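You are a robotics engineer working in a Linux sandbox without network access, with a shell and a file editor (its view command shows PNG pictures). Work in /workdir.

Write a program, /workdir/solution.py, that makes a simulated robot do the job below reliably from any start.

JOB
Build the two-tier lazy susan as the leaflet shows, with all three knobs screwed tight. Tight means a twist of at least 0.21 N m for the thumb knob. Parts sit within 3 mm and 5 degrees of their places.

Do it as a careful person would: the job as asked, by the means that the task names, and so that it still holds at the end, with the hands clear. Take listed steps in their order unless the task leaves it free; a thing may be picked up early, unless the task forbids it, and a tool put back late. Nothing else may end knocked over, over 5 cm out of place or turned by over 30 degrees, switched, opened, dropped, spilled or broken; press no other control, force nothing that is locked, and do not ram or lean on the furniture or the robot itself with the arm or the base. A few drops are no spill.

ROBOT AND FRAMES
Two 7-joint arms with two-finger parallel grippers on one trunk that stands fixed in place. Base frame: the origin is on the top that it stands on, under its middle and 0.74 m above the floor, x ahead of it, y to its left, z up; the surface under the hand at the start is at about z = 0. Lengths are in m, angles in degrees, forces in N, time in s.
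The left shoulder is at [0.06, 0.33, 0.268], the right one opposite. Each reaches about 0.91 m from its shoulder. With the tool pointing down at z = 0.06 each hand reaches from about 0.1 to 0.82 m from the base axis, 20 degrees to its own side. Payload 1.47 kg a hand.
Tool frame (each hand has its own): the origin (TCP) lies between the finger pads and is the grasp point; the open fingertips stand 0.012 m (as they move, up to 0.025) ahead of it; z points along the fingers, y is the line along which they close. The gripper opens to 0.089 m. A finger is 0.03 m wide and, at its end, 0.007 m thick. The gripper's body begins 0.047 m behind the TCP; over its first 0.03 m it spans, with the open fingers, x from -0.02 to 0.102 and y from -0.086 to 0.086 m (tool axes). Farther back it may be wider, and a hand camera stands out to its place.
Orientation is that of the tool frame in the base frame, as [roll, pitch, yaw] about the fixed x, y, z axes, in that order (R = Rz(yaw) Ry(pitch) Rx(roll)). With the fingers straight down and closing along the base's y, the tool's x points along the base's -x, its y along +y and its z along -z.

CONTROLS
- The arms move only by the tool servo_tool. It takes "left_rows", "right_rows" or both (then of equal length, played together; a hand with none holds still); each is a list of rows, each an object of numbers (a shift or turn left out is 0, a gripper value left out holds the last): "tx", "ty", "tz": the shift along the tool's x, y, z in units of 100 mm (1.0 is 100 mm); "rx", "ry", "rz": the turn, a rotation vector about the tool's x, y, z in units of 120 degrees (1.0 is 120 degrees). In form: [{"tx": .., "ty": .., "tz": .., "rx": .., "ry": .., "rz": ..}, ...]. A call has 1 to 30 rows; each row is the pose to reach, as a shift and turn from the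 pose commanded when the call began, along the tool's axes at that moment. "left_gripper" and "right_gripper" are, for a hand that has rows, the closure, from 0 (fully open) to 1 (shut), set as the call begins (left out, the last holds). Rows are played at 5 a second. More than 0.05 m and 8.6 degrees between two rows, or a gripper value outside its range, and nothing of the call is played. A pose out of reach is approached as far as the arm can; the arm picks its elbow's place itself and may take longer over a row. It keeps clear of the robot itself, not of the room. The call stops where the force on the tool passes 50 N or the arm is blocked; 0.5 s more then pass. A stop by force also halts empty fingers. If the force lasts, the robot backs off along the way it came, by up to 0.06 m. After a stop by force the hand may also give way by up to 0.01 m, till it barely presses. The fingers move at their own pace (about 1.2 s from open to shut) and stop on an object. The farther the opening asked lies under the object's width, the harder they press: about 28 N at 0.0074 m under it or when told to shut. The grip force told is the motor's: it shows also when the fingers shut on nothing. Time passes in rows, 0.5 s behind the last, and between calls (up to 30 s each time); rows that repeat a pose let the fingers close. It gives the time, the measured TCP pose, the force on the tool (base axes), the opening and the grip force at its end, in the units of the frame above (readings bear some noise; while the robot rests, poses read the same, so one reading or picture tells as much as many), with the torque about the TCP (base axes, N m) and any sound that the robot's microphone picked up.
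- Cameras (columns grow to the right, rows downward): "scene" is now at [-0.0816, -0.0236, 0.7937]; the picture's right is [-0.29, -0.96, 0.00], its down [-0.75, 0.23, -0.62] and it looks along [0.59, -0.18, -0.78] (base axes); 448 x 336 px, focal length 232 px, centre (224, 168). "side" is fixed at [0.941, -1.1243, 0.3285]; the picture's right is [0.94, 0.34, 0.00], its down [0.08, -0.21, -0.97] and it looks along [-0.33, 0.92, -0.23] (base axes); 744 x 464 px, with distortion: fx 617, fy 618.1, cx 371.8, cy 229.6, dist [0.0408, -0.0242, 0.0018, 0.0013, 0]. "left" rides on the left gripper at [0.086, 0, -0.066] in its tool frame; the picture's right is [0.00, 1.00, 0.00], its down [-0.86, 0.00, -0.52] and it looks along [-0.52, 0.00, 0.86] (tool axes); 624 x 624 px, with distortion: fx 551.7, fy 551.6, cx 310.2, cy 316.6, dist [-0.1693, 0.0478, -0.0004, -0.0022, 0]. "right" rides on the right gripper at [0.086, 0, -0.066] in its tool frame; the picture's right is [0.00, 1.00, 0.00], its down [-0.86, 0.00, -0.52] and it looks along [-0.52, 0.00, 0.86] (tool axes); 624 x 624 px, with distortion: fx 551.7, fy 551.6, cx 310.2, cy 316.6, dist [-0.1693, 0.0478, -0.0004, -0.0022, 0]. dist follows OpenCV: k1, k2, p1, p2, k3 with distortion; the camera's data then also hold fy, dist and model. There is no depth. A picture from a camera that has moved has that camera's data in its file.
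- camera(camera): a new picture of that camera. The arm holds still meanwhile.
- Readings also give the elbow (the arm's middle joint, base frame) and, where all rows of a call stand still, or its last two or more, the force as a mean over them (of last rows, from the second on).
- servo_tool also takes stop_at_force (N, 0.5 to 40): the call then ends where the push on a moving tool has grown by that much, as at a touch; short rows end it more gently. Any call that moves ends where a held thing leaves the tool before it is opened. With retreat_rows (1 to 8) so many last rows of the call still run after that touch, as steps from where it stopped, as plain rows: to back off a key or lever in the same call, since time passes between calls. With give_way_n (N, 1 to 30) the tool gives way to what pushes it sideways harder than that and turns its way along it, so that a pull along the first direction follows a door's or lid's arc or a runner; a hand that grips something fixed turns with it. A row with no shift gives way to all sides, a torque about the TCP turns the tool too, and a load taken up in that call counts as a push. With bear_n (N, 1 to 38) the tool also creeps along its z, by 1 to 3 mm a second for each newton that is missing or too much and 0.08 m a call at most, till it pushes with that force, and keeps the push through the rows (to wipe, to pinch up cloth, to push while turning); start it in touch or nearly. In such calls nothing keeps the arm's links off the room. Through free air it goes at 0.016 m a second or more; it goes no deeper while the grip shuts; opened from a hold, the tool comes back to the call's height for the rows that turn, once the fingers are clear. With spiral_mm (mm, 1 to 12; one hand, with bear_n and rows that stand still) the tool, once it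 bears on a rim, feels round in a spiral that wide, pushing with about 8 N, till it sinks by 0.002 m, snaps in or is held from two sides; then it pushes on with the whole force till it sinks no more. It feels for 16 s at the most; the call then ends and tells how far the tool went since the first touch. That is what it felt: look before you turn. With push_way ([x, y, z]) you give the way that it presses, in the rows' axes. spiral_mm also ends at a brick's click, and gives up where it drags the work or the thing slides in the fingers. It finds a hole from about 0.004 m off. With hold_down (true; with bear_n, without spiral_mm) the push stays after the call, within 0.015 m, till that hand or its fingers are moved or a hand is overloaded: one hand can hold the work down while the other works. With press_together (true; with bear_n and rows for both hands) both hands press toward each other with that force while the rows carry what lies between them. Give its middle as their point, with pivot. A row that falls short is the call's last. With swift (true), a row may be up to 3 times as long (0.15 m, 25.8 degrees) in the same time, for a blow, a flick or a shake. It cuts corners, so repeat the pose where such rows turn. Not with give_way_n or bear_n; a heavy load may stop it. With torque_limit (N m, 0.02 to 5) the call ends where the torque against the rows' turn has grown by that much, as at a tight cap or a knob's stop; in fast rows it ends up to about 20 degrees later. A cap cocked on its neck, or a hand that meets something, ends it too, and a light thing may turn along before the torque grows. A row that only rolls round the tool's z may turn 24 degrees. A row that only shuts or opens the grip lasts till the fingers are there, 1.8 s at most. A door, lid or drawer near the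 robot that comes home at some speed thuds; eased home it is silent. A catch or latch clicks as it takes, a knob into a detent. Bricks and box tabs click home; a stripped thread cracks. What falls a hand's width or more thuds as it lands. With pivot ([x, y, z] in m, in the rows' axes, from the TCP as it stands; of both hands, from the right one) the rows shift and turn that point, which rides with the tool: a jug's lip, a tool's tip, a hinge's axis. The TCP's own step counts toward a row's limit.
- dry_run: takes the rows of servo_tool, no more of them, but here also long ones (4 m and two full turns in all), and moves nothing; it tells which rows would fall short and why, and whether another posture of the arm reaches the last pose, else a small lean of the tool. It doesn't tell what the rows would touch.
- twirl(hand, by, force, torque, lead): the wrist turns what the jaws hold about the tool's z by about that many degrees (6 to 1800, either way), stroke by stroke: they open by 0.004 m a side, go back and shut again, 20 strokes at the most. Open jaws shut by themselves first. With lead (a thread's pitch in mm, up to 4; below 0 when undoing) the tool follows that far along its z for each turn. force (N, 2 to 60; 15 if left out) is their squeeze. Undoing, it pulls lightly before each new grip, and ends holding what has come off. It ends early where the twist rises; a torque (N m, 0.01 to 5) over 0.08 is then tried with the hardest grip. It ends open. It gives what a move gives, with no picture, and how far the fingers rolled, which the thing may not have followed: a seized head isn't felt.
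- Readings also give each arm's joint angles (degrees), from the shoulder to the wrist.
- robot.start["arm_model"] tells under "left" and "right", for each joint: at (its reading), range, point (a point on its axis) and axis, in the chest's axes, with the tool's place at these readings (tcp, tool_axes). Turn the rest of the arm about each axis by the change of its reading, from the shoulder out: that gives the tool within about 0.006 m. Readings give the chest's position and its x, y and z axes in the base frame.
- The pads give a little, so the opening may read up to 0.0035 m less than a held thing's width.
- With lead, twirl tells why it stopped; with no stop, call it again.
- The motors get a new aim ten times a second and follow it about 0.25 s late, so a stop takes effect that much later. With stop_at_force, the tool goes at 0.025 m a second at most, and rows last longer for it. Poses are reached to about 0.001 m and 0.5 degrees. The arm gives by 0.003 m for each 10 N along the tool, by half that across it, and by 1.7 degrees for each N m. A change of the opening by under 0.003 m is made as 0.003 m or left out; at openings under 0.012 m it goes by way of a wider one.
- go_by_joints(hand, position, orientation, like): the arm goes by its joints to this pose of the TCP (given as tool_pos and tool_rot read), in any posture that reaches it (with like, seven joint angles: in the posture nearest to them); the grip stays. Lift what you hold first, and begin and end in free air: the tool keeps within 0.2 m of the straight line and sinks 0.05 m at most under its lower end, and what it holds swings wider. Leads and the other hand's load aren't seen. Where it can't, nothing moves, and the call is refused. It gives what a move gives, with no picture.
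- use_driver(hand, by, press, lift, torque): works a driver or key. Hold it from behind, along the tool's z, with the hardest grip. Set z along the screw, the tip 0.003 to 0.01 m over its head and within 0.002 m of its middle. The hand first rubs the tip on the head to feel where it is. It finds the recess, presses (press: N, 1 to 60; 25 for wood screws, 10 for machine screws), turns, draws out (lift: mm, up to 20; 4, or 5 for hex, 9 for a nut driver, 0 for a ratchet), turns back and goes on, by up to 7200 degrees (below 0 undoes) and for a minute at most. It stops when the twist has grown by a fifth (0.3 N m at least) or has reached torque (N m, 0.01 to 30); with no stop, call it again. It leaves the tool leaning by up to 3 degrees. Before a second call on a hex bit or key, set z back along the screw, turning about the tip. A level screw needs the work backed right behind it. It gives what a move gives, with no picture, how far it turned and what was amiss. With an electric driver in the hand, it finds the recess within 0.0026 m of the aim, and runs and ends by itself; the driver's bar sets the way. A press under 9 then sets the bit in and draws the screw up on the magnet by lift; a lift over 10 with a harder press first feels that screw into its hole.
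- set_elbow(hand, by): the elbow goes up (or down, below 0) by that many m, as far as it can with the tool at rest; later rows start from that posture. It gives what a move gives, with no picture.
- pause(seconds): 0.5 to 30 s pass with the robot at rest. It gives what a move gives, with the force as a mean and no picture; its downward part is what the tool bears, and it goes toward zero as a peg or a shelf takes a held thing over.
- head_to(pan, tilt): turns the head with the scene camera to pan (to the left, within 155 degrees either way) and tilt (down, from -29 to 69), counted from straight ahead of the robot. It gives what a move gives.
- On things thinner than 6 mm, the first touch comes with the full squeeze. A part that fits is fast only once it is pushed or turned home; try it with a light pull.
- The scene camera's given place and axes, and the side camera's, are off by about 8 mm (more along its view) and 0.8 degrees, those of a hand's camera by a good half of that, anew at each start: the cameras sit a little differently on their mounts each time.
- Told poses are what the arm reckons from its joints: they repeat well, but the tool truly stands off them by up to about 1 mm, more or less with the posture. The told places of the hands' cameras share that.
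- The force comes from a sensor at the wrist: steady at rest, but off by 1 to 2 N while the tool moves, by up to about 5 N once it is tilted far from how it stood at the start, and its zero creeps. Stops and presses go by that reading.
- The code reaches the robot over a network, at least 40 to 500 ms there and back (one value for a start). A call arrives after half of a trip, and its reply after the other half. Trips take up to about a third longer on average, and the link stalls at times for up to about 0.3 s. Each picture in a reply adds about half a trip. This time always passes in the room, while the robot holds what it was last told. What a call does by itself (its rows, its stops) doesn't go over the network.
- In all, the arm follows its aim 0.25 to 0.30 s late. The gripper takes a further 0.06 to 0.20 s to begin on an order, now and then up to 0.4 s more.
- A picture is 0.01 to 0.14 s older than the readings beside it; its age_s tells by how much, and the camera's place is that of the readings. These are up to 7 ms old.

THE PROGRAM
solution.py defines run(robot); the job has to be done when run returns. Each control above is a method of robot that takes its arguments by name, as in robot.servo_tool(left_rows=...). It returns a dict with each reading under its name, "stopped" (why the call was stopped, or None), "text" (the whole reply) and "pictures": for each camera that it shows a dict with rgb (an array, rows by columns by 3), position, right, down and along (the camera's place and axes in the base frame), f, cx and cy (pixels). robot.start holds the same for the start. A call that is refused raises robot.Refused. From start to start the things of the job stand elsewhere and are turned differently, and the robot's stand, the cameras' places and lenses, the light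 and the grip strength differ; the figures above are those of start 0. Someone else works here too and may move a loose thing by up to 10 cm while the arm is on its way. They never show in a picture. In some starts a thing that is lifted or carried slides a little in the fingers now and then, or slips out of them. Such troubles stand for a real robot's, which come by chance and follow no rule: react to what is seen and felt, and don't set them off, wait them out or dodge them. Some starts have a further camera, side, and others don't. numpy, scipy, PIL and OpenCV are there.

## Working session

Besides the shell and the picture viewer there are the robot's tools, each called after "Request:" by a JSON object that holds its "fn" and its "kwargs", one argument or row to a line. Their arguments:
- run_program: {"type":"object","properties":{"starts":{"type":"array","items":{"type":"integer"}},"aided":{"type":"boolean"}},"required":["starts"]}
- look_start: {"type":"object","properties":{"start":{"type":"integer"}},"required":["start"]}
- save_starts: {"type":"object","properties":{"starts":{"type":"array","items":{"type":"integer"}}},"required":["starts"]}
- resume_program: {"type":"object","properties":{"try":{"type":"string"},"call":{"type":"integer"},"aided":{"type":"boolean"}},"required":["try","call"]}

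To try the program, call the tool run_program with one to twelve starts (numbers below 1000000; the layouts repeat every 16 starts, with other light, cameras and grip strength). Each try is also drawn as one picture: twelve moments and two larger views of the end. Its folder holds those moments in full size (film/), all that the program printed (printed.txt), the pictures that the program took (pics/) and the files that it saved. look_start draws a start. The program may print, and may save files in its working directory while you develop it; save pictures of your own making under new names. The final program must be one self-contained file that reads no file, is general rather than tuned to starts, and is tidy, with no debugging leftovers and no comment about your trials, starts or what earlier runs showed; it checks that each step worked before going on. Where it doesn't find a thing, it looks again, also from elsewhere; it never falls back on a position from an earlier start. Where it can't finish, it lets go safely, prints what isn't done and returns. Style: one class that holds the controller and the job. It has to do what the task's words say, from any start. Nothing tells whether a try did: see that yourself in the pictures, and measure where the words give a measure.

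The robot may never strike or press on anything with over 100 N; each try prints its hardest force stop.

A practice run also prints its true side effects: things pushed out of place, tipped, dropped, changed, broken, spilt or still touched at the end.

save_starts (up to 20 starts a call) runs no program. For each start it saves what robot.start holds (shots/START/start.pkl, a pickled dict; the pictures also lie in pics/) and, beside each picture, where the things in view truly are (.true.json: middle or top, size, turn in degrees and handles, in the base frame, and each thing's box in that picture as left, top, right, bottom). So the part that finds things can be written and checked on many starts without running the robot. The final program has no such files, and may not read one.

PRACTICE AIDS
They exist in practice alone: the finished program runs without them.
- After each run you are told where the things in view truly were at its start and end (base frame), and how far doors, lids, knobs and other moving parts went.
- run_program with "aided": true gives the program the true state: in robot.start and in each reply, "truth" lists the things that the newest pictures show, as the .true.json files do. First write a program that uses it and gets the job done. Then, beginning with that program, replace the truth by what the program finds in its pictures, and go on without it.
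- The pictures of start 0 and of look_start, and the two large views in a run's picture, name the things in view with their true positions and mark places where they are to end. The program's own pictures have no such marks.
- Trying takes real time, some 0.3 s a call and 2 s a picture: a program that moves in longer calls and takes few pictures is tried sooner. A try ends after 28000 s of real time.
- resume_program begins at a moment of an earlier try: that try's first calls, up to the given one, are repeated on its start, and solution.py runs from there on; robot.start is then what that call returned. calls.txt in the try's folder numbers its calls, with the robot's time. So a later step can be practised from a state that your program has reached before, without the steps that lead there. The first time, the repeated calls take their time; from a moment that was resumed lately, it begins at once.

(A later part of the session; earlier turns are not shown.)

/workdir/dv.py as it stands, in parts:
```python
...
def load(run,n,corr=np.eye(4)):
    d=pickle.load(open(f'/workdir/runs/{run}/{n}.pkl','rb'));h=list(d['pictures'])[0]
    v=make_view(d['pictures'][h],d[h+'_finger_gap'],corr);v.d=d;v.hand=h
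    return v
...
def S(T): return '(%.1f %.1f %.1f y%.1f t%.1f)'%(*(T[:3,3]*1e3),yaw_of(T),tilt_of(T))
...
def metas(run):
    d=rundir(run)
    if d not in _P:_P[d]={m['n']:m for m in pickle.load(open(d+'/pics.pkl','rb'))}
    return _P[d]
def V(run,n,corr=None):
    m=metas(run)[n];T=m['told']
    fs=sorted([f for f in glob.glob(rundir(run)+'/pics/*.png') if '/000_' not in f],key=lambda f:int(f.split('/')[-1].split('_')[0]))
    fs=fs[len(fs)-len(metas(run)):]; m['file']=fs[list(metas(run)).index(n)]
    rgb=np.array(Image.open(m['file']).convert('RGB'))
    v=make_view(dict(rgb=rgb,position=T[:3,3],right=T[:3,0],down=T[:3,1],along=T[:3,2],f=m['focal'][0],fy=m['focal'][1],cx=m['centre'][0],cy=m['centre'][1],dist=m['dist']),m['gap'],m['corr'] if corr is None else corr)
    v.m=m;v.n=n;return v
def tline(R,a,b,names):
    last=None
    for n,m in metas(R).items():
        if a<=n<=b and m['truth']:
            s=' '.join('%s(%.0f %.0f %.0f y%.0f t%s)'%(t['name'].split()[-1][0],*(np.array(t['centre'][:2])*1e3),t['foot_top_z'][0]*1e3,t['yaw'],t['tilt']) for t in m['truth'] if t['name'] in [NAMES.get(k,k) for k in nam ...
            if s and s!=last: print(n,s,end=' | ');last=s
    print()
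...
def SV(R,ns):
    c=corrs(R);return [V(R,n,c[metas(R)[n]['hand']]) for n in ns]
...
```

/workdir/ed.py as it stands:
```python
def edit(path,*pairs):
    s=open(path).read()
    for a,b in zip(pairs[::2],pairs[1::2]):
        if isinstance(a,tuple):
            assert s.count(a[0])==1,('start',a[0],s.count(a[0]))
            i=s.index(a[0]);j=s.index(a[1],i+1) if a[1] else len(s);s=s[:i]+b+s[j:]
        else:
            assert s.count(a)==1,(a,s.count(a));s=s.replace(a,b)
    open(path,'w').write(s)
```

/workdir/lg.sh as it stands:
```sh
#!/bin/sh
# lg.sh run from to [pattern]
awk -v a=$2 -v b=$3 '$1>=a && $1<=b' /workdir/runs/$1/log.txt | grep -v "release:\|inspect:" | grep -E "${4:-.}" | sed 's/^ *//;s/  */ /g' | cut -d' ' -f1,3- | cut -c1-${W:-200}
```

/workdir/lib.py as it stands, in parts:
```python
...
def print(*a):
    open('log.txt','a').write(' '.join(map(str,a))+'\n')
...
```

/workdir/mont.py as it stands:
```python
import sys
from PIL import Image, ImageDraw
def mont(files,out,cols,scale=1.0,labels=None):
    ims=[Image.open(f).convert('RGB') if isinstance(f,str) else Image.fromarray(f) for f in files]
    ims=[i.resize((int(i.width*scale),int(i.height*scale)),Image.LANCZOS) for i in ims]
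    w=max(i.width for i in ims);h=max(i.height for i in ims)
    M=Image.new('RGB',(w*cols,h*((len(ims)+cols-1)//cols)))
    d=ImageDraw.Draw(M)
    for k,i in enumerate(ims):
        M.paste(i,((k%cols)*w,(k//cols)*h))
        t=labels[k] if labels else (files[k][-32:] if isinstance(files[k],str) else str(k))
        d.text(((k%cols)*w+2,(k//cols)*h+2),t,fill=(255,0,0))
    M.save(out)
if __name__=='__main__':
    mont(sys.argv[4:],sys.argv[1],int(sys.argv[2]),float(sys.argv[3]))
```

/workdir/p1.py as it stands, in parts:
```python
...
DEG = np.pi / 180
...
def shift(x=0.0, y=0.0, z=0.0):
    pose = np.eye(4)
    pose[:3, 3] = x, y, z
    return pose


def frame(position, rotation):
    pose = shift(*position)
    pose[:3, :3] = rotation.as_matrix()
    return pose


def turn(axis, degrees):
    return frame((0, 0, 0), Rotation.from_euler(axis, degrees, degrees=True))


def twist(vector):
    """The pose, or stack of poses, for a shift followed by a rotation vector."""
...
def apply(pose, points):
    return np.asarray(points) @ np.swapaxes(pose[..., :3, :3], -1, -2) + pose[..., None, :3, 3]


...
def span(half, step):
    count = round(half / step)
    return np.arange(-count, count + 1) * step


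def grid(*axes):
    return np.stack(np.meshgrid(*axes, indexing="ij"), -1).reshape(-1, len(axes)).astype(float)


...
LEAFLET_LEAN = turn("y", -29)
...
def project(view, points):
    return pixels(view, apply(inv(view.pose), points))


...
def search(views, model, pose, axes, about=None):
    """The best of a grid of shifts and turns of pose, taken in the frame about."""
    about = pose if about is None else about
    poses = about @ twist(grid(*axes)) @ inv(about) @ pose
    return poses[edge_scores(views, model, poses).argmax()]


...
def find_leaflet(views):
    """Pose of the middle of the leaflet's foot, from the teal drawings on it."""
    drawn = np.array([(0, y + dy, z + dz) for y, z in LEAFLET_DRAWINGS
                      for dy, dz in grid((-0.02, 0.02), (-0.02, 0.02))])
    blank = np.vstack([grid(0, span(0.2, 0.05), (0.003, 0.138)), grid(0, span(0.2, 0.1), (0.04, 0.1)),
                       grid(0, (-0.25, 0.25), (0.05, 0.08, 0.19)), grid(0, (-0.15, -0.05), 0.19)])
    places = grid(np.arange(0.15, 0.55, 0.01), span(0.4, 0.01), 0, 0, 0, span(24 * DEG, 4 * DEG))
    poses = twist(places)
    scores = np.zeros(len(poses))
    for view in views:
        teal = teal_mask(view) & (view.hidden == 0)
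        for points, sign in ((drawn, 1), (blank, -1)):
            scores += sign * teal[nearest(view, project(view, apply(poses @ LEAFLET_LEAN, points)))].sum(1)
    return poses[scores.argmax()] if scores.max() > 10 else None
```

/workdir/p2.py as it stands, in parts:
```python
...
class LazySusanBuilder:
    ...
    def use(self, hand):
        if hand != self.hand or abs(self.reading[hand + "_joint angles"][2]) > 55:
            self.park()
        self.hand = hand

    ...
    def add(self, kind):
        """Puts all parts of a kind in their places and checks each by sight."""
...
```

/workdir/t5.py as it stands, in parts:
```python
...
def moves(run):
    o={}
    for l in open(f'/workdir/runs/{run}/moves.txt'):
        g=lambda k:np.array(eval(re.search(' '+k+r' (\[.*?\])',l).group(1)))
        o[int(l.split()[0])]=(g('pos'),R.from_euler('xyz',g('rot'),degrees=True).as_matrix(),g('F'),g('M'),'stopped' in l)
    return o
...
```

View /workdir/start0/pics/000_side.png

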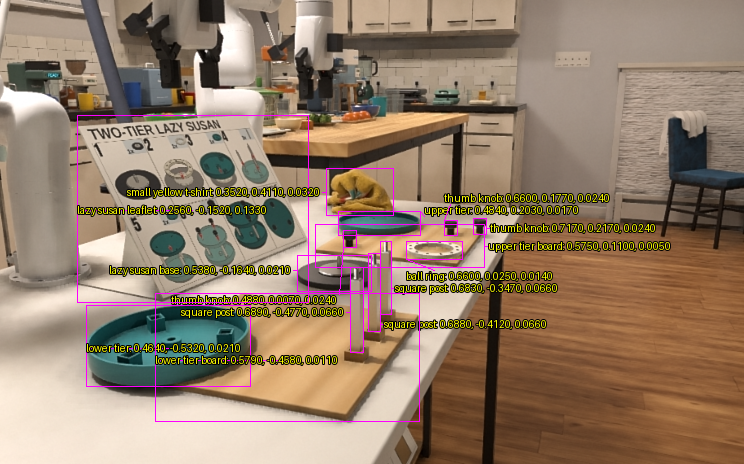

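```bash
cd /workdir && W=200 ./lg.sh 013_start7 333 342 "refit" | tail -4;  W=230 ./lg.sh 013_start7 410 470 "pick|PRINT"; echo; W=230 ./lg.sh 013_start10 200 375 "PRINT|pick|put_down|take_stock|held"; python3 -c "
from dv import *
tline('013_start10',216,380,['knob'])" | cut -c1-1500
```

```text
337 refit [v335 v337] knob (547.7 249.8 19.7 y-149.3 t91.6) => (549.8 250.3 22.7 y-150.2 t92.1) T<543.0 265.0 6.0 y-127.0 t94> 
337 refit [v337] knob (549.8 250.3 22.7 y-150.2 t92.1) => (549.8 250.3 22.5 y-150.1 t91.8) T<543.0 265.0 6.0 y-127.0 t94> 
339 refit [v335 v337 v339] knob (549.8 250.3 22.7 y-150.2 t92.1) => (549.9 250.4 22.8 y-150.1 t91.8) T<543.0 265.0 6.0 y-127.0 t94> 
339 refit [v339] knob (549.9 250.4 22.8 y-150.1 t91.8) => (550.3 251.0 24.5 y-149.4 t93.9) T<543.0 265.0 6.0 y-127.0 t94> 
416 pick: Plan[7.6 left knob at (554.1 255.3 16.6 y119.6 t84.2) tool (538.9 286.8 35.4 y-41.5 t132.2) -> (480.0 270.0 9.0 y150.0 t0.0) tool (495.2 265.9 45.5 y-15.0 t142.0)]
438 pick: Plan[0.0 left knob at (480.3 269.9 14.7 y149.9 t0.1) tool (480.3 269.8 48.4 y-15.1 t179.9) -> (449.4 9.7 136.9 y118.3 t0.0) tool (449.4 9.7 170.6 y-46.7 t180.0)]

204 pick: Plan[0.0 right upper tier at (415.7 206.1 10.8 y-32.3 t0.3) tool (326.3 234.0 40.3 y72.7 t179.7) -> (497.0 -88.4 126.9 y-75.1 t0.0) tool (450.4 -7.3 156.8 y29.9 t180.0)]
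216 PRINT Setback: a move was cut short: stopped in row 8 (right hand): the held thing left the tool; the commanded pose is now the measured one
244 take_stock [v223 v225 v227 v229 v231 v236 v238 v240 v242 v244] => None axis (497.1 -89.3 0.9 y44.9 t0.0) {ring:[] lower tier:[] post:[] upper tier:[(429.0 142.4 10.9 y-39.8 t0.2)] knob:[(635.9 258.8 11.4 y0.0 t0.0) (640.8 193.
251 pick: Plan[0.0 left upper tier at (429.0 142.4 10.9 y-39.8 t0.2) tool (389.7 57.5 40.7 y-24.8 t179.8) -> (498.1 -89.1 127.6 y-75.5 t0.0) tool (416.7 -135.1 157.6 y-60.5 t180.0)]
264 held_pose [v264] upper tier (-0.2 -93.0 32.8 y14.9 t177.9) => (0.2 -93.2 31.1 y15.2 t178.8) world (499.0 -88.8 161.3 y-75.5 t1.2)T<498.0 -89.0 157.0 y-46.0 t0> 
266 held_pose [v264 v266] upper tier (-0.2 -93.0 32.8 y14.9 t177.9) => (0.2 -93.2 31.3 y15.2 t178.8) world (498.3 -89.8 147.9 y-75.5 t0.2)T<498.0 -90.0 143.0 y-46.0 t1> 
275 pick: Plan[0.0 left knob at (640.8 193.8 10.7 y0.0 t0.0) tool (640.8 193.8 44.5 y-15.0 t180.0) -> (513.8 -153.2 137.6 y-30.9 t0.0) tool (513.8 -153.2 171.4 y-45.9 t180.0)]
284 PRINT Setback: the fingers didn't close on the knob
310 take_stock [v289 v291 v293 v295 v297 v302 v304 v306 v308 v310] => None axis (496.4 -89.4 1.6 y44.1 t0.0) {ring:[] lower tier:[] post:[] upper tier:[] knob:[(635.8 259.1 10.4 y0.0 t0.0) (589.6 220.4 10.4 y0.0 t0.0) (598.9 -241.
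315 pick: Plan[0.1 right knob at (598.9 -241.1 1.6 y0.0 t0.0) tool (598.9 -241.1 35.3 y-15.0 t180.0) -> (543.3 -42.5 137.0 y44.7 t0.0) tool (543.3 -42.5 170.7 y29.7 t180.0)]
328 held_pose [v328] knob (0.1 -0.0 33.3 y-15.1 t179.9) => (0.1 -0.0 37.8 y-15.1 t179.9) world (543.0 -41.7 169.9 y44.5 t0.3)T<544.0 -42.0 169.0 y37.0 t0> 
328 PRINT Setback: the knob slid in the fingers
328 put_down: (510.0 -330.0 9.0 y0.0 t0.0)
358 take_stock [v337 v339 v341 v343 v345 v350 v352 v354 v356 v358] => None axis (496.7 -89.4 1.0 y44.7 t0.0) {ring:[] lower tier:[] post:[] upper tier:[] knob:[(589.6 220.0 11.8 y0.0 t0.0) (635.6 258.8 11.3 y0.0 t0.0) (511.1 -331.
363 pick: Plan[0.0 left knob at (635.6 258.8 11.3 y0.0 t0.0) tool (635.6 258.8 45.1 y0.0 t180.0) -> (513.7 -153.3 137.8 y-45.8 t0.0) tool (513.7 -153.3 171.5 y-45.8 t180.0)]
223 k(640 195 9 y-90 t0) k(635 260 9 y-90 t0) k(600 -240 0 y-9 t0) | 289 k(589 221 9 y-91 t0) k(635 260 9 y-90 t0) k(600 -240 0 y-9 t0) | 328 k(589 221 9 y-91 t0) k(635 260 9 y-90 t0) k(544 -42 169 y37 t0) | 337 k(589 221 9 y-91 t0) k(635 260 9 y-90 t0) k(511 -330 9 y-7 t0) | 376 k(589 221 9 y-91 t0) k(514 -154 173 y-135 t0) k(511 -330 9 y-7 t0) | 378 k(589 221 9 y-91 t0) k(514 -152 147 y-136 t0) k(511 -330 9 y-7 t0) | 
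```

```bash
cd /workdir && W=230 ./lg.sh 013_start0 88 410 "PRINT|pick|put_down|take_stock|held"
```

```text
92 pick: Plan[0.0 right lower tier at (463.8 -531.3 9.7 y23.5 t0.5) tool (463.5 -531.4 40.1 y-21.5 t179.5) -> (538.6 -164.9 21.3 y60.0 t0.0) tool (538.6 -164.9 51.7 y15.0 t180.0)]
105 held_pose [v105] lower tier (0.1 0.0 31.1 y-45.2 t179.9) => (-0.1 0.8 35.2 y-46.5 t179.5) world (537.7 -165.6 53.4 y61.4 t0.5)T<537.0 -164.0 53.0 y-27.0 t0> 
105 PRINT Setback: the lower tier slid in the fingers
105 put_down: (464.0 -532.9 9.9 y23.5 t0.2)
135 take_stock [v114 v116 v118 v120 v122 v127 v129 v131 v133 v135] => None axis (538.2 -164.1 -0.9 y-0.0 t0.0) {ring:[] lower tier:[(464.3 -531.0 9.3 y24.2 t0.1)] post:[(689.5 -479.6 9.7 y2.4 t0.0) (683.1 -349.5 9.9 y1.6 t0.0) (68
142 pick: Plan[0.0 right lower tier at (464.3 -531.0 9.3 y24.2 t0.1) tool (464.4 -531.0 39.8 y-20.8 t179.9) -> (538.6 -164.9 21.6 y60.0 t0.0) tool (538.6 -164.9 52.0 y15.0 t180.0)]
154 PRINT Setback: a move was cut short: stopped in row 16 (right hand): the held thing left the tool; the commanded pose is now the measured one
180 take_stock [v159 v161 v163 v165 v167 v172 v174 v176 v178 v180] => None axis (539.0 -164.7 -0.1 y-0.0 t0.0) {ring:[] lower tier:[(514.6 -275.4 16.7 y53.5 t4.6)] post:[(683.4 -350.1 8.2 y2.4 t0.0) (688.9 -414.5 9.0 y1.3 t0.0) (6
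187 pick: Plan[0.3 right lower tier at (514.6 -275.4 16.7 y53.5 t4.6) tool (515.4 -277.7 47.0 y8.6 t175.4) -> (538.6 -164.7 21.4 y75.0 t0.0) tool (538.6 -164.7 51.8 y30.0 t180.0)]
200 held_pose [v200] lower tier (-0.3 0.1 30.8 y-44.8 t179.8) => (0.1 0.7 30.9 y-44.7 t179.8) world (540.4 -165.0 57.9 y74.9 t0.3)T<539.0 -164.0 56.0 y-14.0 t0> 
202 held_pose [v200 v202] lower tier (-0.3 0.1 30.8 y-44.8 t179.8) => (0.1 0.7 30.9 y-44.7 t179.7) world (538.7 -164.3 46.2 y74.9 t0.3)T<537.0 -163.0 45.0 y-14.0 t0> 
211 pick: Plan[0.0 right post at (683.4 -350.1 8.2 y2.4 t0.0) tool (683.4 -350.1 104.1 y2.4 t180.0) -> (474.8 -181.6 25.4 y14.9 t0.0) tool (474.8 -181.6 121.3 y14.9 t180.0)]
226 held_pose [v226] post (-0.4 -0.6 96.0 y-0.3 t179.6) => (-0.4 -0.6 96.0 y-0.3 t179.6) world (474.5 -181.9 78.4 y14.7 t0.5)T<475.0 -182.0 76.0 y104.0 t0> 
228 held_pose [v226 v228] post (-0.4 -0.6 96.0 y-0.3 t179.6) => (-0.4 -0.6 96.0 y-0.3 t179.6) world (475.2 -182.7 49.2 y15.2 t0.4)T<475.0 -182.0 47.0 y105.0 t1> 
237 pick: Plan[0.1 right post at (688.9 -414.5 9.0 y1.3 t0.0) tool (688.9 -414.5 104.9 y1.3 t180.0) -> (585.6 -211.6 26.9 y45.1 t0.0) tool (585.6 -211.6 122.8 y45.1 t180.0)]
252 held_pose [v252] post (-0.3 -0.2 96.4 y-0.0 t179.6) => (-0.3 -0.2 96.4 y-0.0 t179.6) world (586.2 -211.0 79.8 y45.1 t0.3)T<586.0 -211.0 78.0 y134.0 t0> 
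254 held_pose [v252 v254] post (-0.3 -0.2 96.4 y-0.0 t179.6) => (-0.3 -0.2 96.4 y-0.0 t179.6) world (586.4 -211.7 50.7 y45.1 t0.1)T<586.0 -211.0 49.0 y134.0 t0> 
263 pick: Plan[0.2 right post at (690.3 -480.0 7.6 y-1.3 t0.0) tool (690.3 -480.0 103.5 y-1.3 t180.0) -> (555.5 -101.1 26.7 y-14.6 t0.0) tool (555.5 -101.1 122.6 y-14.6 t180.0)]
276 held_pose [v276] post (0.2 0.5 95.7 y0.4 t179.7) => (0.2 0.5 95.7 y0.4 t179.7) world (557.1 -101.1 78.7 y-14.6 t0.3)T<557.0 -100.0 77.0 y75.0 t1> 
278 held_pose [v276 v278] post (0.2 0.5 95.7 y0.4 t179.7) => (0.2 0.5 95.7 y0.4 t179.7) world (555.2 -101.6 51.0 y-14.7 t0.3)T<555.0 -101.0 49.0 y75.0 t0> 
287 pick: Plan[0.1 right upper tier at (483.4 203.5 9.5 y-1.1 t1.5) tool (549.0 136.2 38.1 y43.9 t178.5) -> (538.8 -165.2 126.7 y-45.1 t0.0) tool (538.6 -258.7 156.7 y-0.1 t180.0)]
300 held_pose [v300] upper tier (0.7 -93.2 32.8 y45.1 t178.4) => (-0.9 -92.4 42.6 y45.3 t176.2) world (537.0 -166.4 147.4 y-45.2 t2.3)T<538.0 -166.0 143.0 y-135.0 t3> 
300 PRINT Setback: the upper tier slid in the fingers
300 put_down: (485.6 202.3 9.3 y-1.0 t0.8)
330 take_stock [v309 v311 v313 v315 v317 v322 v324 v326 v328 v330] => None axis (538.5 -164.4 0.7 y-45.1 t0.0) {ring:[] lower tier:[] post:[] upper tier:[(488.0 203.4 9.7 y-0.9 t1.6)] knob:[(715.8 215.5 9.6 y0.0 t0.0) (659.5 176.1
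337 pick: Plan[0.1 right upper tier at (488.0 203.4 9.7 y-0.9 t1.6) tool (553.8 136.3 38.1 y44.1 t178.4) -> (538.6 -165.2 126.6 y-39.9 t0.0) tool (546.9 -258.3 156.6 y5.1 t180.0)]
350 held_pose [v350] upper tier (0.4 -93.3 31.8 y44.8 t178.5) => (0.6 -91.0 44.4 y45.1 t173.8) world (539.8 -167.1 146.5 y-40.2 t5.3)T<539.0 -166.0 135.0 y-130.0 t5> 
350 PRINT Setback: the upper tier slid in the fingers
350 put_down: (490.0 202.1 9.3 y-1.3 t0.6)
380 take_stock [v359 v361 v363 v365 v367 v372 v374 v376 v378 v380] => None axis (538.7 -164.8 0.6 y-39.9 t0.0) {ring:[] lower tier:[] post:[] upper tier:[(486.6 202.4 10.0 y-0.9 t0.2)] knob:[(658.8 176.0 10.1 y0.0 t0.0) (715.8 215
387 pick: Plan[0.0 right upper tier at (486.6 202.4 10.0 y-0.9 t0.2) tool (551.8 135.2 39.7 y44.1 t179.8) -> (538.5 -165.3 126.8 y-40.0 t0.0) tool (546.7 -258.4 156.8 y5.0 t180.0)]
400 held_pose [v400] upper tier (-0.5 -93.1 33.2 y45.0 t178.2) => (0.4 -92.5 32.6 y45.5 t178.8) world (539.9 -166.2 158.5 y-40.2 t0.5)T<539.0 -166.0 157.0 y-130.0 t1> 
402 held_pose [v400 v402] upper tier (-0.5 -93.1 33.2 y45.0 t178.2) => (0.4 -92.6 32.8 y45.4 t178.7) world (538.9 -165.3 147.0 y-40.1 t0.3)T<538.0 -165.0 146.0 y-130.0 t0> 
```

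```bash
cd /workdir && cat > t20.py <<'E'
from dv import *
def true_leaflet(s):
    for f in glob.glob(f'shots/{s}/pics/*.true.json'):
        j=json.load(open(f));j=j if isinstance(j,list) else j.get('things',j)
        for t in j:
            if 'leaflet' in t['name']: return t
def TL(s):
    t=true_leaflet(s%16);return shift(*t['centre'][:2])@turn('z',t['yaw']-90)
if __name__=='__main__':
  print(true_leaflet(0))
  for s in range(16): print(s,S(TL(s)),end=' ')
  print()
  for R in sorted(glob.glob('runs/01[123]*')):
    R=R[5:];s=int(R.split('start')[1]);ns=list(metas(R))[:4]
    vs=[V(R,n) for n in ns];L=find_leaflet(vs);L2=find_leaflet(SV(R,ns))
    print(R,S(inv(TL(s))@L),S(inv(TL(s))@L2))
E
python3 t20.py; cat lib.py | head -60
```

```text
{'name': 'lazy susan leaflet', 'centre': [0.256, -0.152, 0.133], 'size': [0.42, 0.193, 0.265], 'yaw': 83.0, 'tilt': 0, 'foot_top_z': [0.0, 0.265], 'box': [77, 115, 308, 302]}
0 (256.0 -152.0 0.0 y-7.0 t0.0) 1 (264.0 109.0 0.0 y10.0 t0.0) 2 (290.0 -193.0 0.0 y-8.0 t0.0) 3 (220.0 -74.0 0.0 y3.0 t0.0) 4 (225.0 -54.0 0.0 y4.0 t0.0) 5 (258.0 -118.0 0.0 y0.0 t0.0) import numpy as np, cv2, pickle
from scipy.spatial.transform import Rotation as Rot
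def print(*a):
    open('log.txt','a').write(' '.join(map(str,a))+'\n')
def down(yaw,tilt=0.0):
    return Rot.from_euler('xyz',[180,0,yaw],degrees=True).as_matrix()@Rot.from_euler('y',tilt,degrees=True).as_matrix()
class Ctl:
    def __init__(s,robot):
        s.robot=robot; s.r=robot.start
    def pose(s,h):
        return np.array(s.r[h+'_tool_pos']),Rot.from_euler('xyz',s.r[h+'_tool_rot'],degrees=True).as_matrix()
    def rows(s,h,p,R=None,step=0.04,astep=8,hold=0):
        p0,R0=s.pose(h)
        if R is None:R=R0
        d=R0.T@(np.array(p)-p0); w=Rot.from_matrix(R0.T@R).as_rotvec(degrees=True)
        n=int(max(1,np.ceil(np.linalg.norm(d)/step),np.ceil(np.linalg.norm(w)/astep)))
        rows=[dict(zip(('tx','ty','tz','rx','ry','rz'),map(float,np.r_[d*10*k/n,w/120*k/n]))) for k in range(1,n+1)]
        return rows+[rows[-1]]*hold
    def move(s,h,p,R=None,grip=None,step=0.04,hold=0,astep=8,**kw):
        for _ in range(4):
            rows=s.rows(h,p,R,step,astep,hold=hold)
            if grip is not None: kw[h+'_gripper']=grip
            s.r=s.robot.servo_tool(**{h+'_rows':rows[:30]},**kw)
            if len(rows)<=30 or s.r['stopped']:break
        s.show(h,'move')
        return s.r
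    def rel(s,h,rows,grip=None,tag='rel',**kw):
        if grip is not None: kw[h+'_gripper']=grip
        s.r=s.robot.servo_tool(**{h+'_rows':rows},**kw); s.show(h,tag); return s.r
    def show(s,h,tag=''):
        r=s.r
        print(tag,h[0],'%.1f %.1f %.1f'%tuple(np.array(r[h+'_tool_pos'])*1e3),r[h+'_tool_rot'][2],'F',*r[h+'_wrist_force'],'Tz',r[h+'_wrist_torque'][2],'gap',r[h+'_finger_gap'],(r['stopped'] or '')[11:17],{k:v for k,v in r.items() if not k.startswith(('left','right','chest','head','stopped')) and k not in('stopped','text','time','truth','pictures','arm_model')} or '')
    def snap(s,h,name=None):
        r=s.robot.camera(camera=h)
        if name: pickle.dump({**s.r,**r},open(name+'.pkl','wb'))
        s.truth=r.get('truth')
        return r['pictures'][h]
    def look(s,h,target,dist,yaw,tilt=0,name=None):
        R=down(yaw,tilt)
        cam=np.array(target)-dist*R@np.array([-0.517,0,0.856])
        s.move(h,cam-R@np.array([0.086,0,-0.066]),R,hold=1)
        return s.snap(h,name)
    def home(s,h,p,yaw):
        sg=1 if h=='right' else -1
        az=np.degrees(np.arctan2(p[1]+0.33*sg,p[0]-0.06))
        s.r=s.robot.go_by_joints(hand=h,position=list(p),orientation=[180,0,yaw],like=[sg*az,0,0,95,0,80,sg*(az-yaw)]); s.show(h,'home'); s.j(h)
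    def j(s,h): print('    joints',s.r[h+'_joint angles'],s.r[h+'_elbow'])
    def grip(s,h,gap): s.rel(h,[{}],grip=float(np.clip(1-gap/0.0888,0,1)))
    def go(s,h,p,R=None,**kw):
        s.move(h,p,R,hold=1,**kw)
    def touch(s,h,d,f=4,step=0.001):
        n=int(min(30,np.ceil(d/step)))
        s.rel(h,[{'tz':d*10*k/n} for k in range(1,n+1)],stop_at_force=f,tag='touch')
    def up(s,h,d,step=0.02):
        n=int(np.ceil(d/step)); s.rel(h,[{'tz':-d*10*k/n} for k in range(1,n+1)],tag='move')
    def tr(s,name,cam=None,near=None):
        if cam: s.snap(cam); T=s.truth
        else: T=s.r['truth']
        o=[t for t in T if t['name']==name]
        if near is not None: o=[min(o,key=lambda t:np.linalg.norm(np.array(t['centre'][:2])-near[:2]))]Traceback (most recent call last):
  File "/workdir/t20.py", line 11, in <module>
    for s in range(16): print(s,S(TL(s)),end=' ')
                                  ~~^^^
  File "/workdir/t20.py", line 8, in TL
    t=true_leaflet(s%16);return shift(*t['centre'][:2])@turn('z',t['yaw']-90)
                                       ~^^^^^^^^^^
TypeError: 'NoneType' object is not subscriptable
```

```bash
cd /workdir && python3 - <<'E'
from ed import edit
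edit('t20.py',"for s in range(16): print(s,S(TL(s)),end=' ')","for s in range(16): print(s,true_leaflet(s) and S(TL(s)),end=' ')")
E
python3 t20.py; python3 - <<'E'
import sys; sys.path.insert(0,'/workdir')
from t20 import *
ims=[]
for R in ('013_start1','013_start0'):
    ns=list(metas(R))[:4];s=int(R.split('start')[1])
    for v in SV(R,ns)[::2]:
        im=v.rgb.copy();T=TL(s)@shift(0.0965)@LEAFLET_LEAN
        P=np.vstack([grid(0,span(.21,.01),(0,.303)),grid(0,(-.21,.21),np.arange(0,.303,.01))])
        for p in project(v,apply(T,P)): cv2.circle(im,tuple(np.clip(p,-99,999).round().astype(int).tolist()),2,(255,0,0),-1)
        ims.append(im)
mont(ims,'/tmp/a.png',4,0.6)
E
```

```text
{'name': 'lazy susan leaflet', 'centre': [0.256, -0.152, 0.133], 'size': [0.42, 0.193, 0.265], 'yaw': 83.0, 'tilt': 0, 'foot_top_z': [0.0, 0.265], 'box': [77, 115, 308, 302]}
0 (256.0 -152.0 0.0 y-7.0 t0.0) 1 (264.0 109.0 0.0 y10.0 t0.0) 2 (290.0 -193.0 0.0 y-8.0 t0.0) 3 (220.0 -74.0 0.0 y3.0 t0.0) 4 (225.0 -54.0 0.0 y4.0 t0.0) 5 (258.0 -118.0 0.0 y0.0 t0.0) 6 None 7 (182.0 -3.0 0.0 y6.0 t0.0) 8 (205.0 20.0 0.0 y0.0 t0.0) 9 (210.0 -50.0 0.0 y2.0 t0.0) 10 (254.0 -132.0 0.0 y1.0 t0.0) 11 (261.0 -198.0 0.0 y11.0 t0.0) 12 (188.0 46.0 0.0 y7.0 t0.0) 13 (223.0 -2.0 0.0 y-3.0 t0.0) 14 (261.0 -65.0 0.0 y1.0 t0.0) 15 (202.0 -38.0 0.0 y0.0 t0.0) 
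011_start2 (100.0 7.0 0.0 y4.0 t0.0) (91.5 -4.3 0.0 y-4.0 t0.0)
012_start0 (94.3 3.5 0.0 y3.0 t0.0) (94.3 3.5 0.0 y3.0 t0.0)
012_start1 (98.2 4.0 0.0 y2.0 t0.0) (98.2 4.0 0.0 y-2.0 t0.0)
012_start10 (96.0 0.3 0.0 y-5.0 t0.0) (96.0 0.3 0.0 y3.0 t0.0)
012_start3 (100.1 -1.2 0.0 y1.0 t0.0) (100.1 -1.2 0.0 y-3.0 t0.0)
012_start4 (95.7 7.3 0.0 y-0.0 t0.0) (85.1 -1.9 0.0 y-8.0 t0.0)
012_start7 (108.8 1.6 0.0 y2.0 t0.0) (98.8 2.7 0.0 y-2.0 t0.0)
013_start0 (95.5 -6.4 0.0 y-5.0 t0.0) (94.3 3.5 0.0 y3.0 t0.0)
013_start1 (98.2 4.0 0.0 y2.0 t0.0) (98.2 4.0 0.0 y-2.0 t0.0)
013_start10 (96.0 0.3 0.0 y-5.0 t0.0) (96.0 0.3 0.0 y-1.0 t0.0)
013_start13 (96.8 7.1 0.0 y3.0 t0.0) (96.8 7.1 0.0 y-1.0 t0.0)
013_start4 (85.8 8.0 0.0 y-0.0 t0.0) (95.7 7.3 0.0 y4.0 t0.0)
013_start7 (108.8 1.6 0.0 y-2.0 t0.0) (98.8 2.7 0.0 y-2.0 t0.0)
```

View /tmp/a.png

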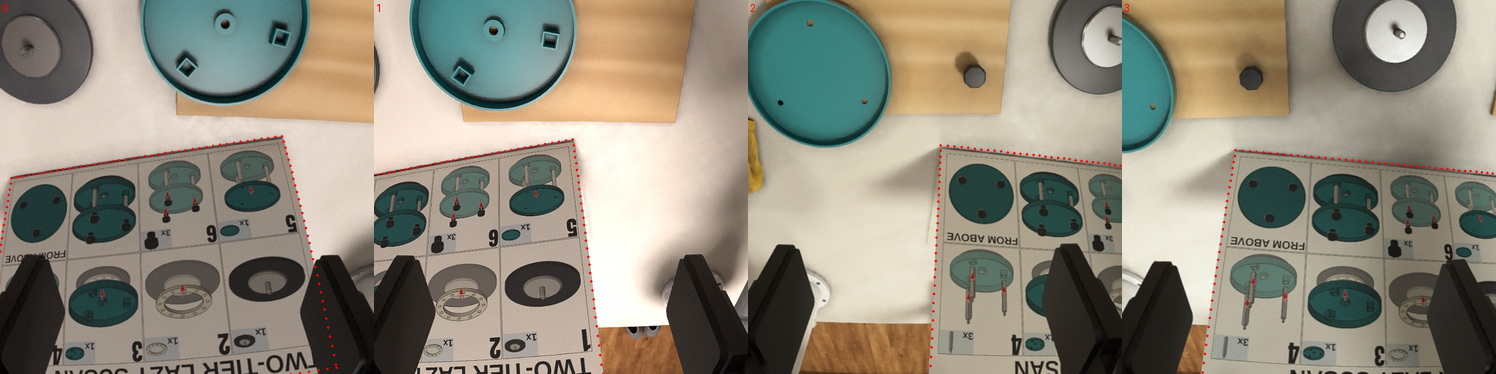

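```bash
cd /workdir; python3 - <<'E'
from ed import edit
edit('p1.py',"span(24 * DEG, 4 * DEG))\n    poses","span(24 * DEG, 2 * DEG))\n    poses",
"    return poses[scores.argmax()] if scores.max() > 10 else None","    return twist(np.average(places, 0, np.exp((scores - scores.max()) / 1.5))) if scores.max() > 10 else None")
E
python3 t20.py | tail -13; cat > t21.py <<'E'
from t20 import *
from t19 import AM,re,ast
# where does the leaflet's top edge lie in the frame of the upper arm (out of plane = right, up = off the arm's top, along)?
def links(hand,q):
    m=AM[hand];T=shift(z=0.268);pts=[];axs=[]
    for a,p,ax,qq in zip(m['at'],m['point'],m['axis'],q):
        ax=np.array(ax)/norm(ax)
        T=T@shift(*p)@twist([0,0,0,*(ax*(qq-a)*DEG)])@shift(*-np.array(p));pts.append(apply(T,[p])[0]);axs.append(T[:3,:3]@ax)
    return np.array(pts),np.array(axs)
DATA=[]
for R in sorted(glob.glob('runs/01[1-9]*')):
    R=R[5:];s=int(R.split('start')[1]);L=TL(s)@shift(0.0965)
    for l in open(f'runs/{R}/moves.txt'):
        w=l.split();hand={'l':'left','r':'right'}[w[3]];q=ast.literal_eval(re.search(r' j (\[.*?\])',l).group(1))
        pos,rot=[ast.literal_eval(re.search(k+r' (\[.*?\])',l).group(1)) for k in('pos','rot')]
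        m=re.search(r"the \w+ (\w+ ?\w*) leant on something, up to (\d+)",l)
        DATA.append((R,int(w[0]),hand,q,L,m.groups() if m else None,frame(pos,Rotation.from_euler('xyz',rot,degrees=True))))
if __name__=='__main__':
  import matplotlib;matplotlib.use('Agg');import matplotlib.pyplot as plt
E
python3 - <<'E'
import sys; sys.path.insert(0,'/workdir')
from t21 import *
out=[]
for R,n,hand,q,L,m,tool in DATA:
    P=apply(L@LEAFLET_LEAN,grid(0,span(.21,.005),.303));J,A=links(hand,q)
    u=(J[2]-J[0])/norm(J[2]-J[0]);right=np.cross(u,(0,0,1));right/=norm(right)+1e-9
    if q[1]<5: continue
    s=np.linspace(0,1,20)[:,None]
    res=[]
    for lat,ln in ((0,.29),(.05,.19),(.07,.19),(.09,.19),(.07,.25)):
        C=J[0]+s*ln*u+(1-s)*lat*right
        res.append(norm(P[:,None]-C,axis=2).min()*1e3)
    out.append((R,n,hand,q,m,np.array(res)))
seen=set()
for o in sorted(out,key=lambda o:min(o[5][0],o[5][2])):
    key=(o[0],o[2],bool(o[4]),o[1]//12)
    if key in seen or (min(o[5])>55 and not o[4]): continue
    seen.add(key);print(o[0],o[1],o[2][0],o[3][:4],o[4],o[5].round())
E
```

```text
011_start2 (94.4 3.1 0.0 y-1.5 t0.0) (92.8 2.0 0.0 y-2.7 t0.0)
012_start0 (93.2 2.7 0.0 y-1.1 t0.0) (92.6 3.5 0.0 y-0.1 t0.0)
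012_start1 (94.9 4.6 0.0 y-2.0 t0.0) (94.3 3.6 0.0 y-3.4 t0.0)
012_start10 (96.3 2.0 0.0 y-1.9 t0.0) (96.0 0.5 0.0 y0.9 t0.0)
012_start3 (97.7 4.0 0.0 y0.3 t0.0) (97.2 0.7 0.0 y-1.7 t0.0)
012_start4 (90.7 6.8 0.0 y-0.4 t0.0) (91.8 3.7 0.0 y-1.5 t0.0)
012_start7 (106.5 0.9 0.0 y-0.5 t0.0) (97.4 2.9 0.0 y-0.5 t0.0)
013_start0 (93.4 2.2 0.0 y-1.7 t0.0) (93.9 4.3 0.0 y0.0 t0.0)
013_start1 (92.9 4.8 0.0 y-3.0 t0.0) (93.9 3.3 0.0 y-2.9 t0.0)
013_start10 (96.3 2.3 0.0 y-1.8 t0.0) (96.3 0.9 0.0 y0.1 t0.0)
013_start13 (96.6 7.0 0.0 y1.9 t0.0) (93.0 6.8 0.0 y0.2 t0.0)
013_start4 (90.6 6.9 0.0 y-0.4 t0.0) (95.0 3.7 0.0 y-0.7 t0.0)
013_start7 (107.3 1.3 0.0 y-0.3 t0.0) (95.1 4.1 0.0 y-1.5 t0.0)
013_start0 295 r [18, 65, 47, 64] None [59. 54. 52. 50. 50.]
013_start0 302 r [15, 64, 49, 65] None [60. 56. 54. 52. 52.]
012_start1 481 l [11, 64, -50, 68] ('upper arm', '6') [55. 58. 59. 60. 61.]
012_start1 473 l [10, 64, -49, 68] ('upper arm', '11') [55. 58. 59. 60. 60.]
012_start0 88 r [68, 9, -47, 126] None [122.  74.  56.  38.  56.]
012_start1 429 l [10, 62, -46, 68] ('upper arm', '10') [59. 61. 63. 64. 64.]
013_start13 549 r [75, 73, -14, 45] ('forearm', '29') [80. 68. 63. 58. 56.]
013_start13 389 r [74, 72, -13, 44] ('forearm', '37') [80. 68. 63. 59. 57.]
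013_start13 590 r [76, 72, -18, 46] ('forearm', '27') [84. 71. 65. 61. 59.]
013_start13 508 r [78, 72, -23, 46] ('forearm', '52') [88. 73. 68. 62. 61.]
013_start1 315 l [-20, 52, 4, 70] ('upper arm', '5') [90. 73. 69. 66. 67.]
013_start7 325 l [-21, 58, 8, 64] None [139.  89.  69.  49.  69.]
013_start7 321 l [-21, 55, 8, 64] None [139.  89.  69.  49.  69.]
013_start7 64 l [-21, 6, 2, 95] None [139.  89.  69.  49.  69.]
012_start7 288 l [-22, 33, 23, 94] None [139.  89.  69.  49.  69.]
013_start7 266 l [-20, 23, -18, 72] None [139.  89.  69.  49.  69.]
013_start7 400 l [-20, 6, 1, 95] None [139.  89.  69.  49.  69.]
013_start7 419 l [-20, 6, 1, 95] None [139.  89.  69.  49.  69.]
012_start7 382 l [-23, 15, 50, 88] None [139.  89.  69.  49.  69.]
012_start7 582 l [-23, 68, 52, 56] None [139.  89.  69.  49.  69.]
012_start7 588 l [-23, 68, 53, 54] None [139.  89.  69.  49.  69.]
012_start7 69 l [-19, 29, 34, 113] None [139.  89.  69.  49.  69.]
012_start7 52 l [-19, 9, 25, 110] None [139.  89.  69.  49.  69.]
013_start7 676 l [-19, 6, 0, 94] None [139.  89.  69.  49.  69.]
013_start7 336 l [-24, 19, 10, 131] None [139.  89.  69.  49.  69.]
013_start7 301 l [-24, 24, 24, 121] None [139.  89.  69.  49.  69.]
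012_start7 265 l [-24, 28, 31, 110] None [139.  89.  69.  49.  69.]
012_start7 860 l [-18, 14, 45, 88] None [139.  89.  69.  49.  69.]
013_start7 294 l [-18, 13, 19, 119] None [139.  89.  69.  49.  69.]
013_start7 12 l [-18, 6, -1, 95] None [139.  89.  69.  49.  69.]
013_start7 38 l [-18, 6, -1, 95] None [139.  89.  69.  49.  69.]
012_start7 679 l [-25, 5, 16, 95] None [139.  89.  69.  49.  69.]
012_start7 263 l [-25, 28, 31, 111] None [139.  89.  69.  49.  69.]
012_start7 784 l [-26, 5, 34, 96] None [139.  89.  69.  50.  69.]
012_start7 82 l [-16, 17, 62, 124] None [139.  89.  69.  50.  69.]
013_start7 356 l [-28, 6, 9, 95] None [139.  89.  70.  51.  70.]
013_start7 376 l [-28, 6, 9, 95] None [139.  89.  70.  51.  70.]
013_start7 55 l [-29, 10, 36, 110] None [139.  89.  70.  51.  70.]
013_start7 88 l [-13, 6, -7, 95] None [139.  90.  70.  51.  70.]
013_start7 245 l [-13, 6, -7, 95] None [139.  90.  70.  51.  70.]
012_start7 573 l [-11, 36, 42, 109] None [138.  90.  71.  53.  71.]
013_start7 330 l [29, 63, -16, 60] ('upper arm', '47') [103.  80.  72.  64.  67.]
012_start7 652 l [-34, 28, 36, 120] None [139.  91.  72.  55.  72.]
011_start2 414 r [128, 48, -123, 125] ('upper arm', '4') [158. 124. 110.  96. 110.]
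```

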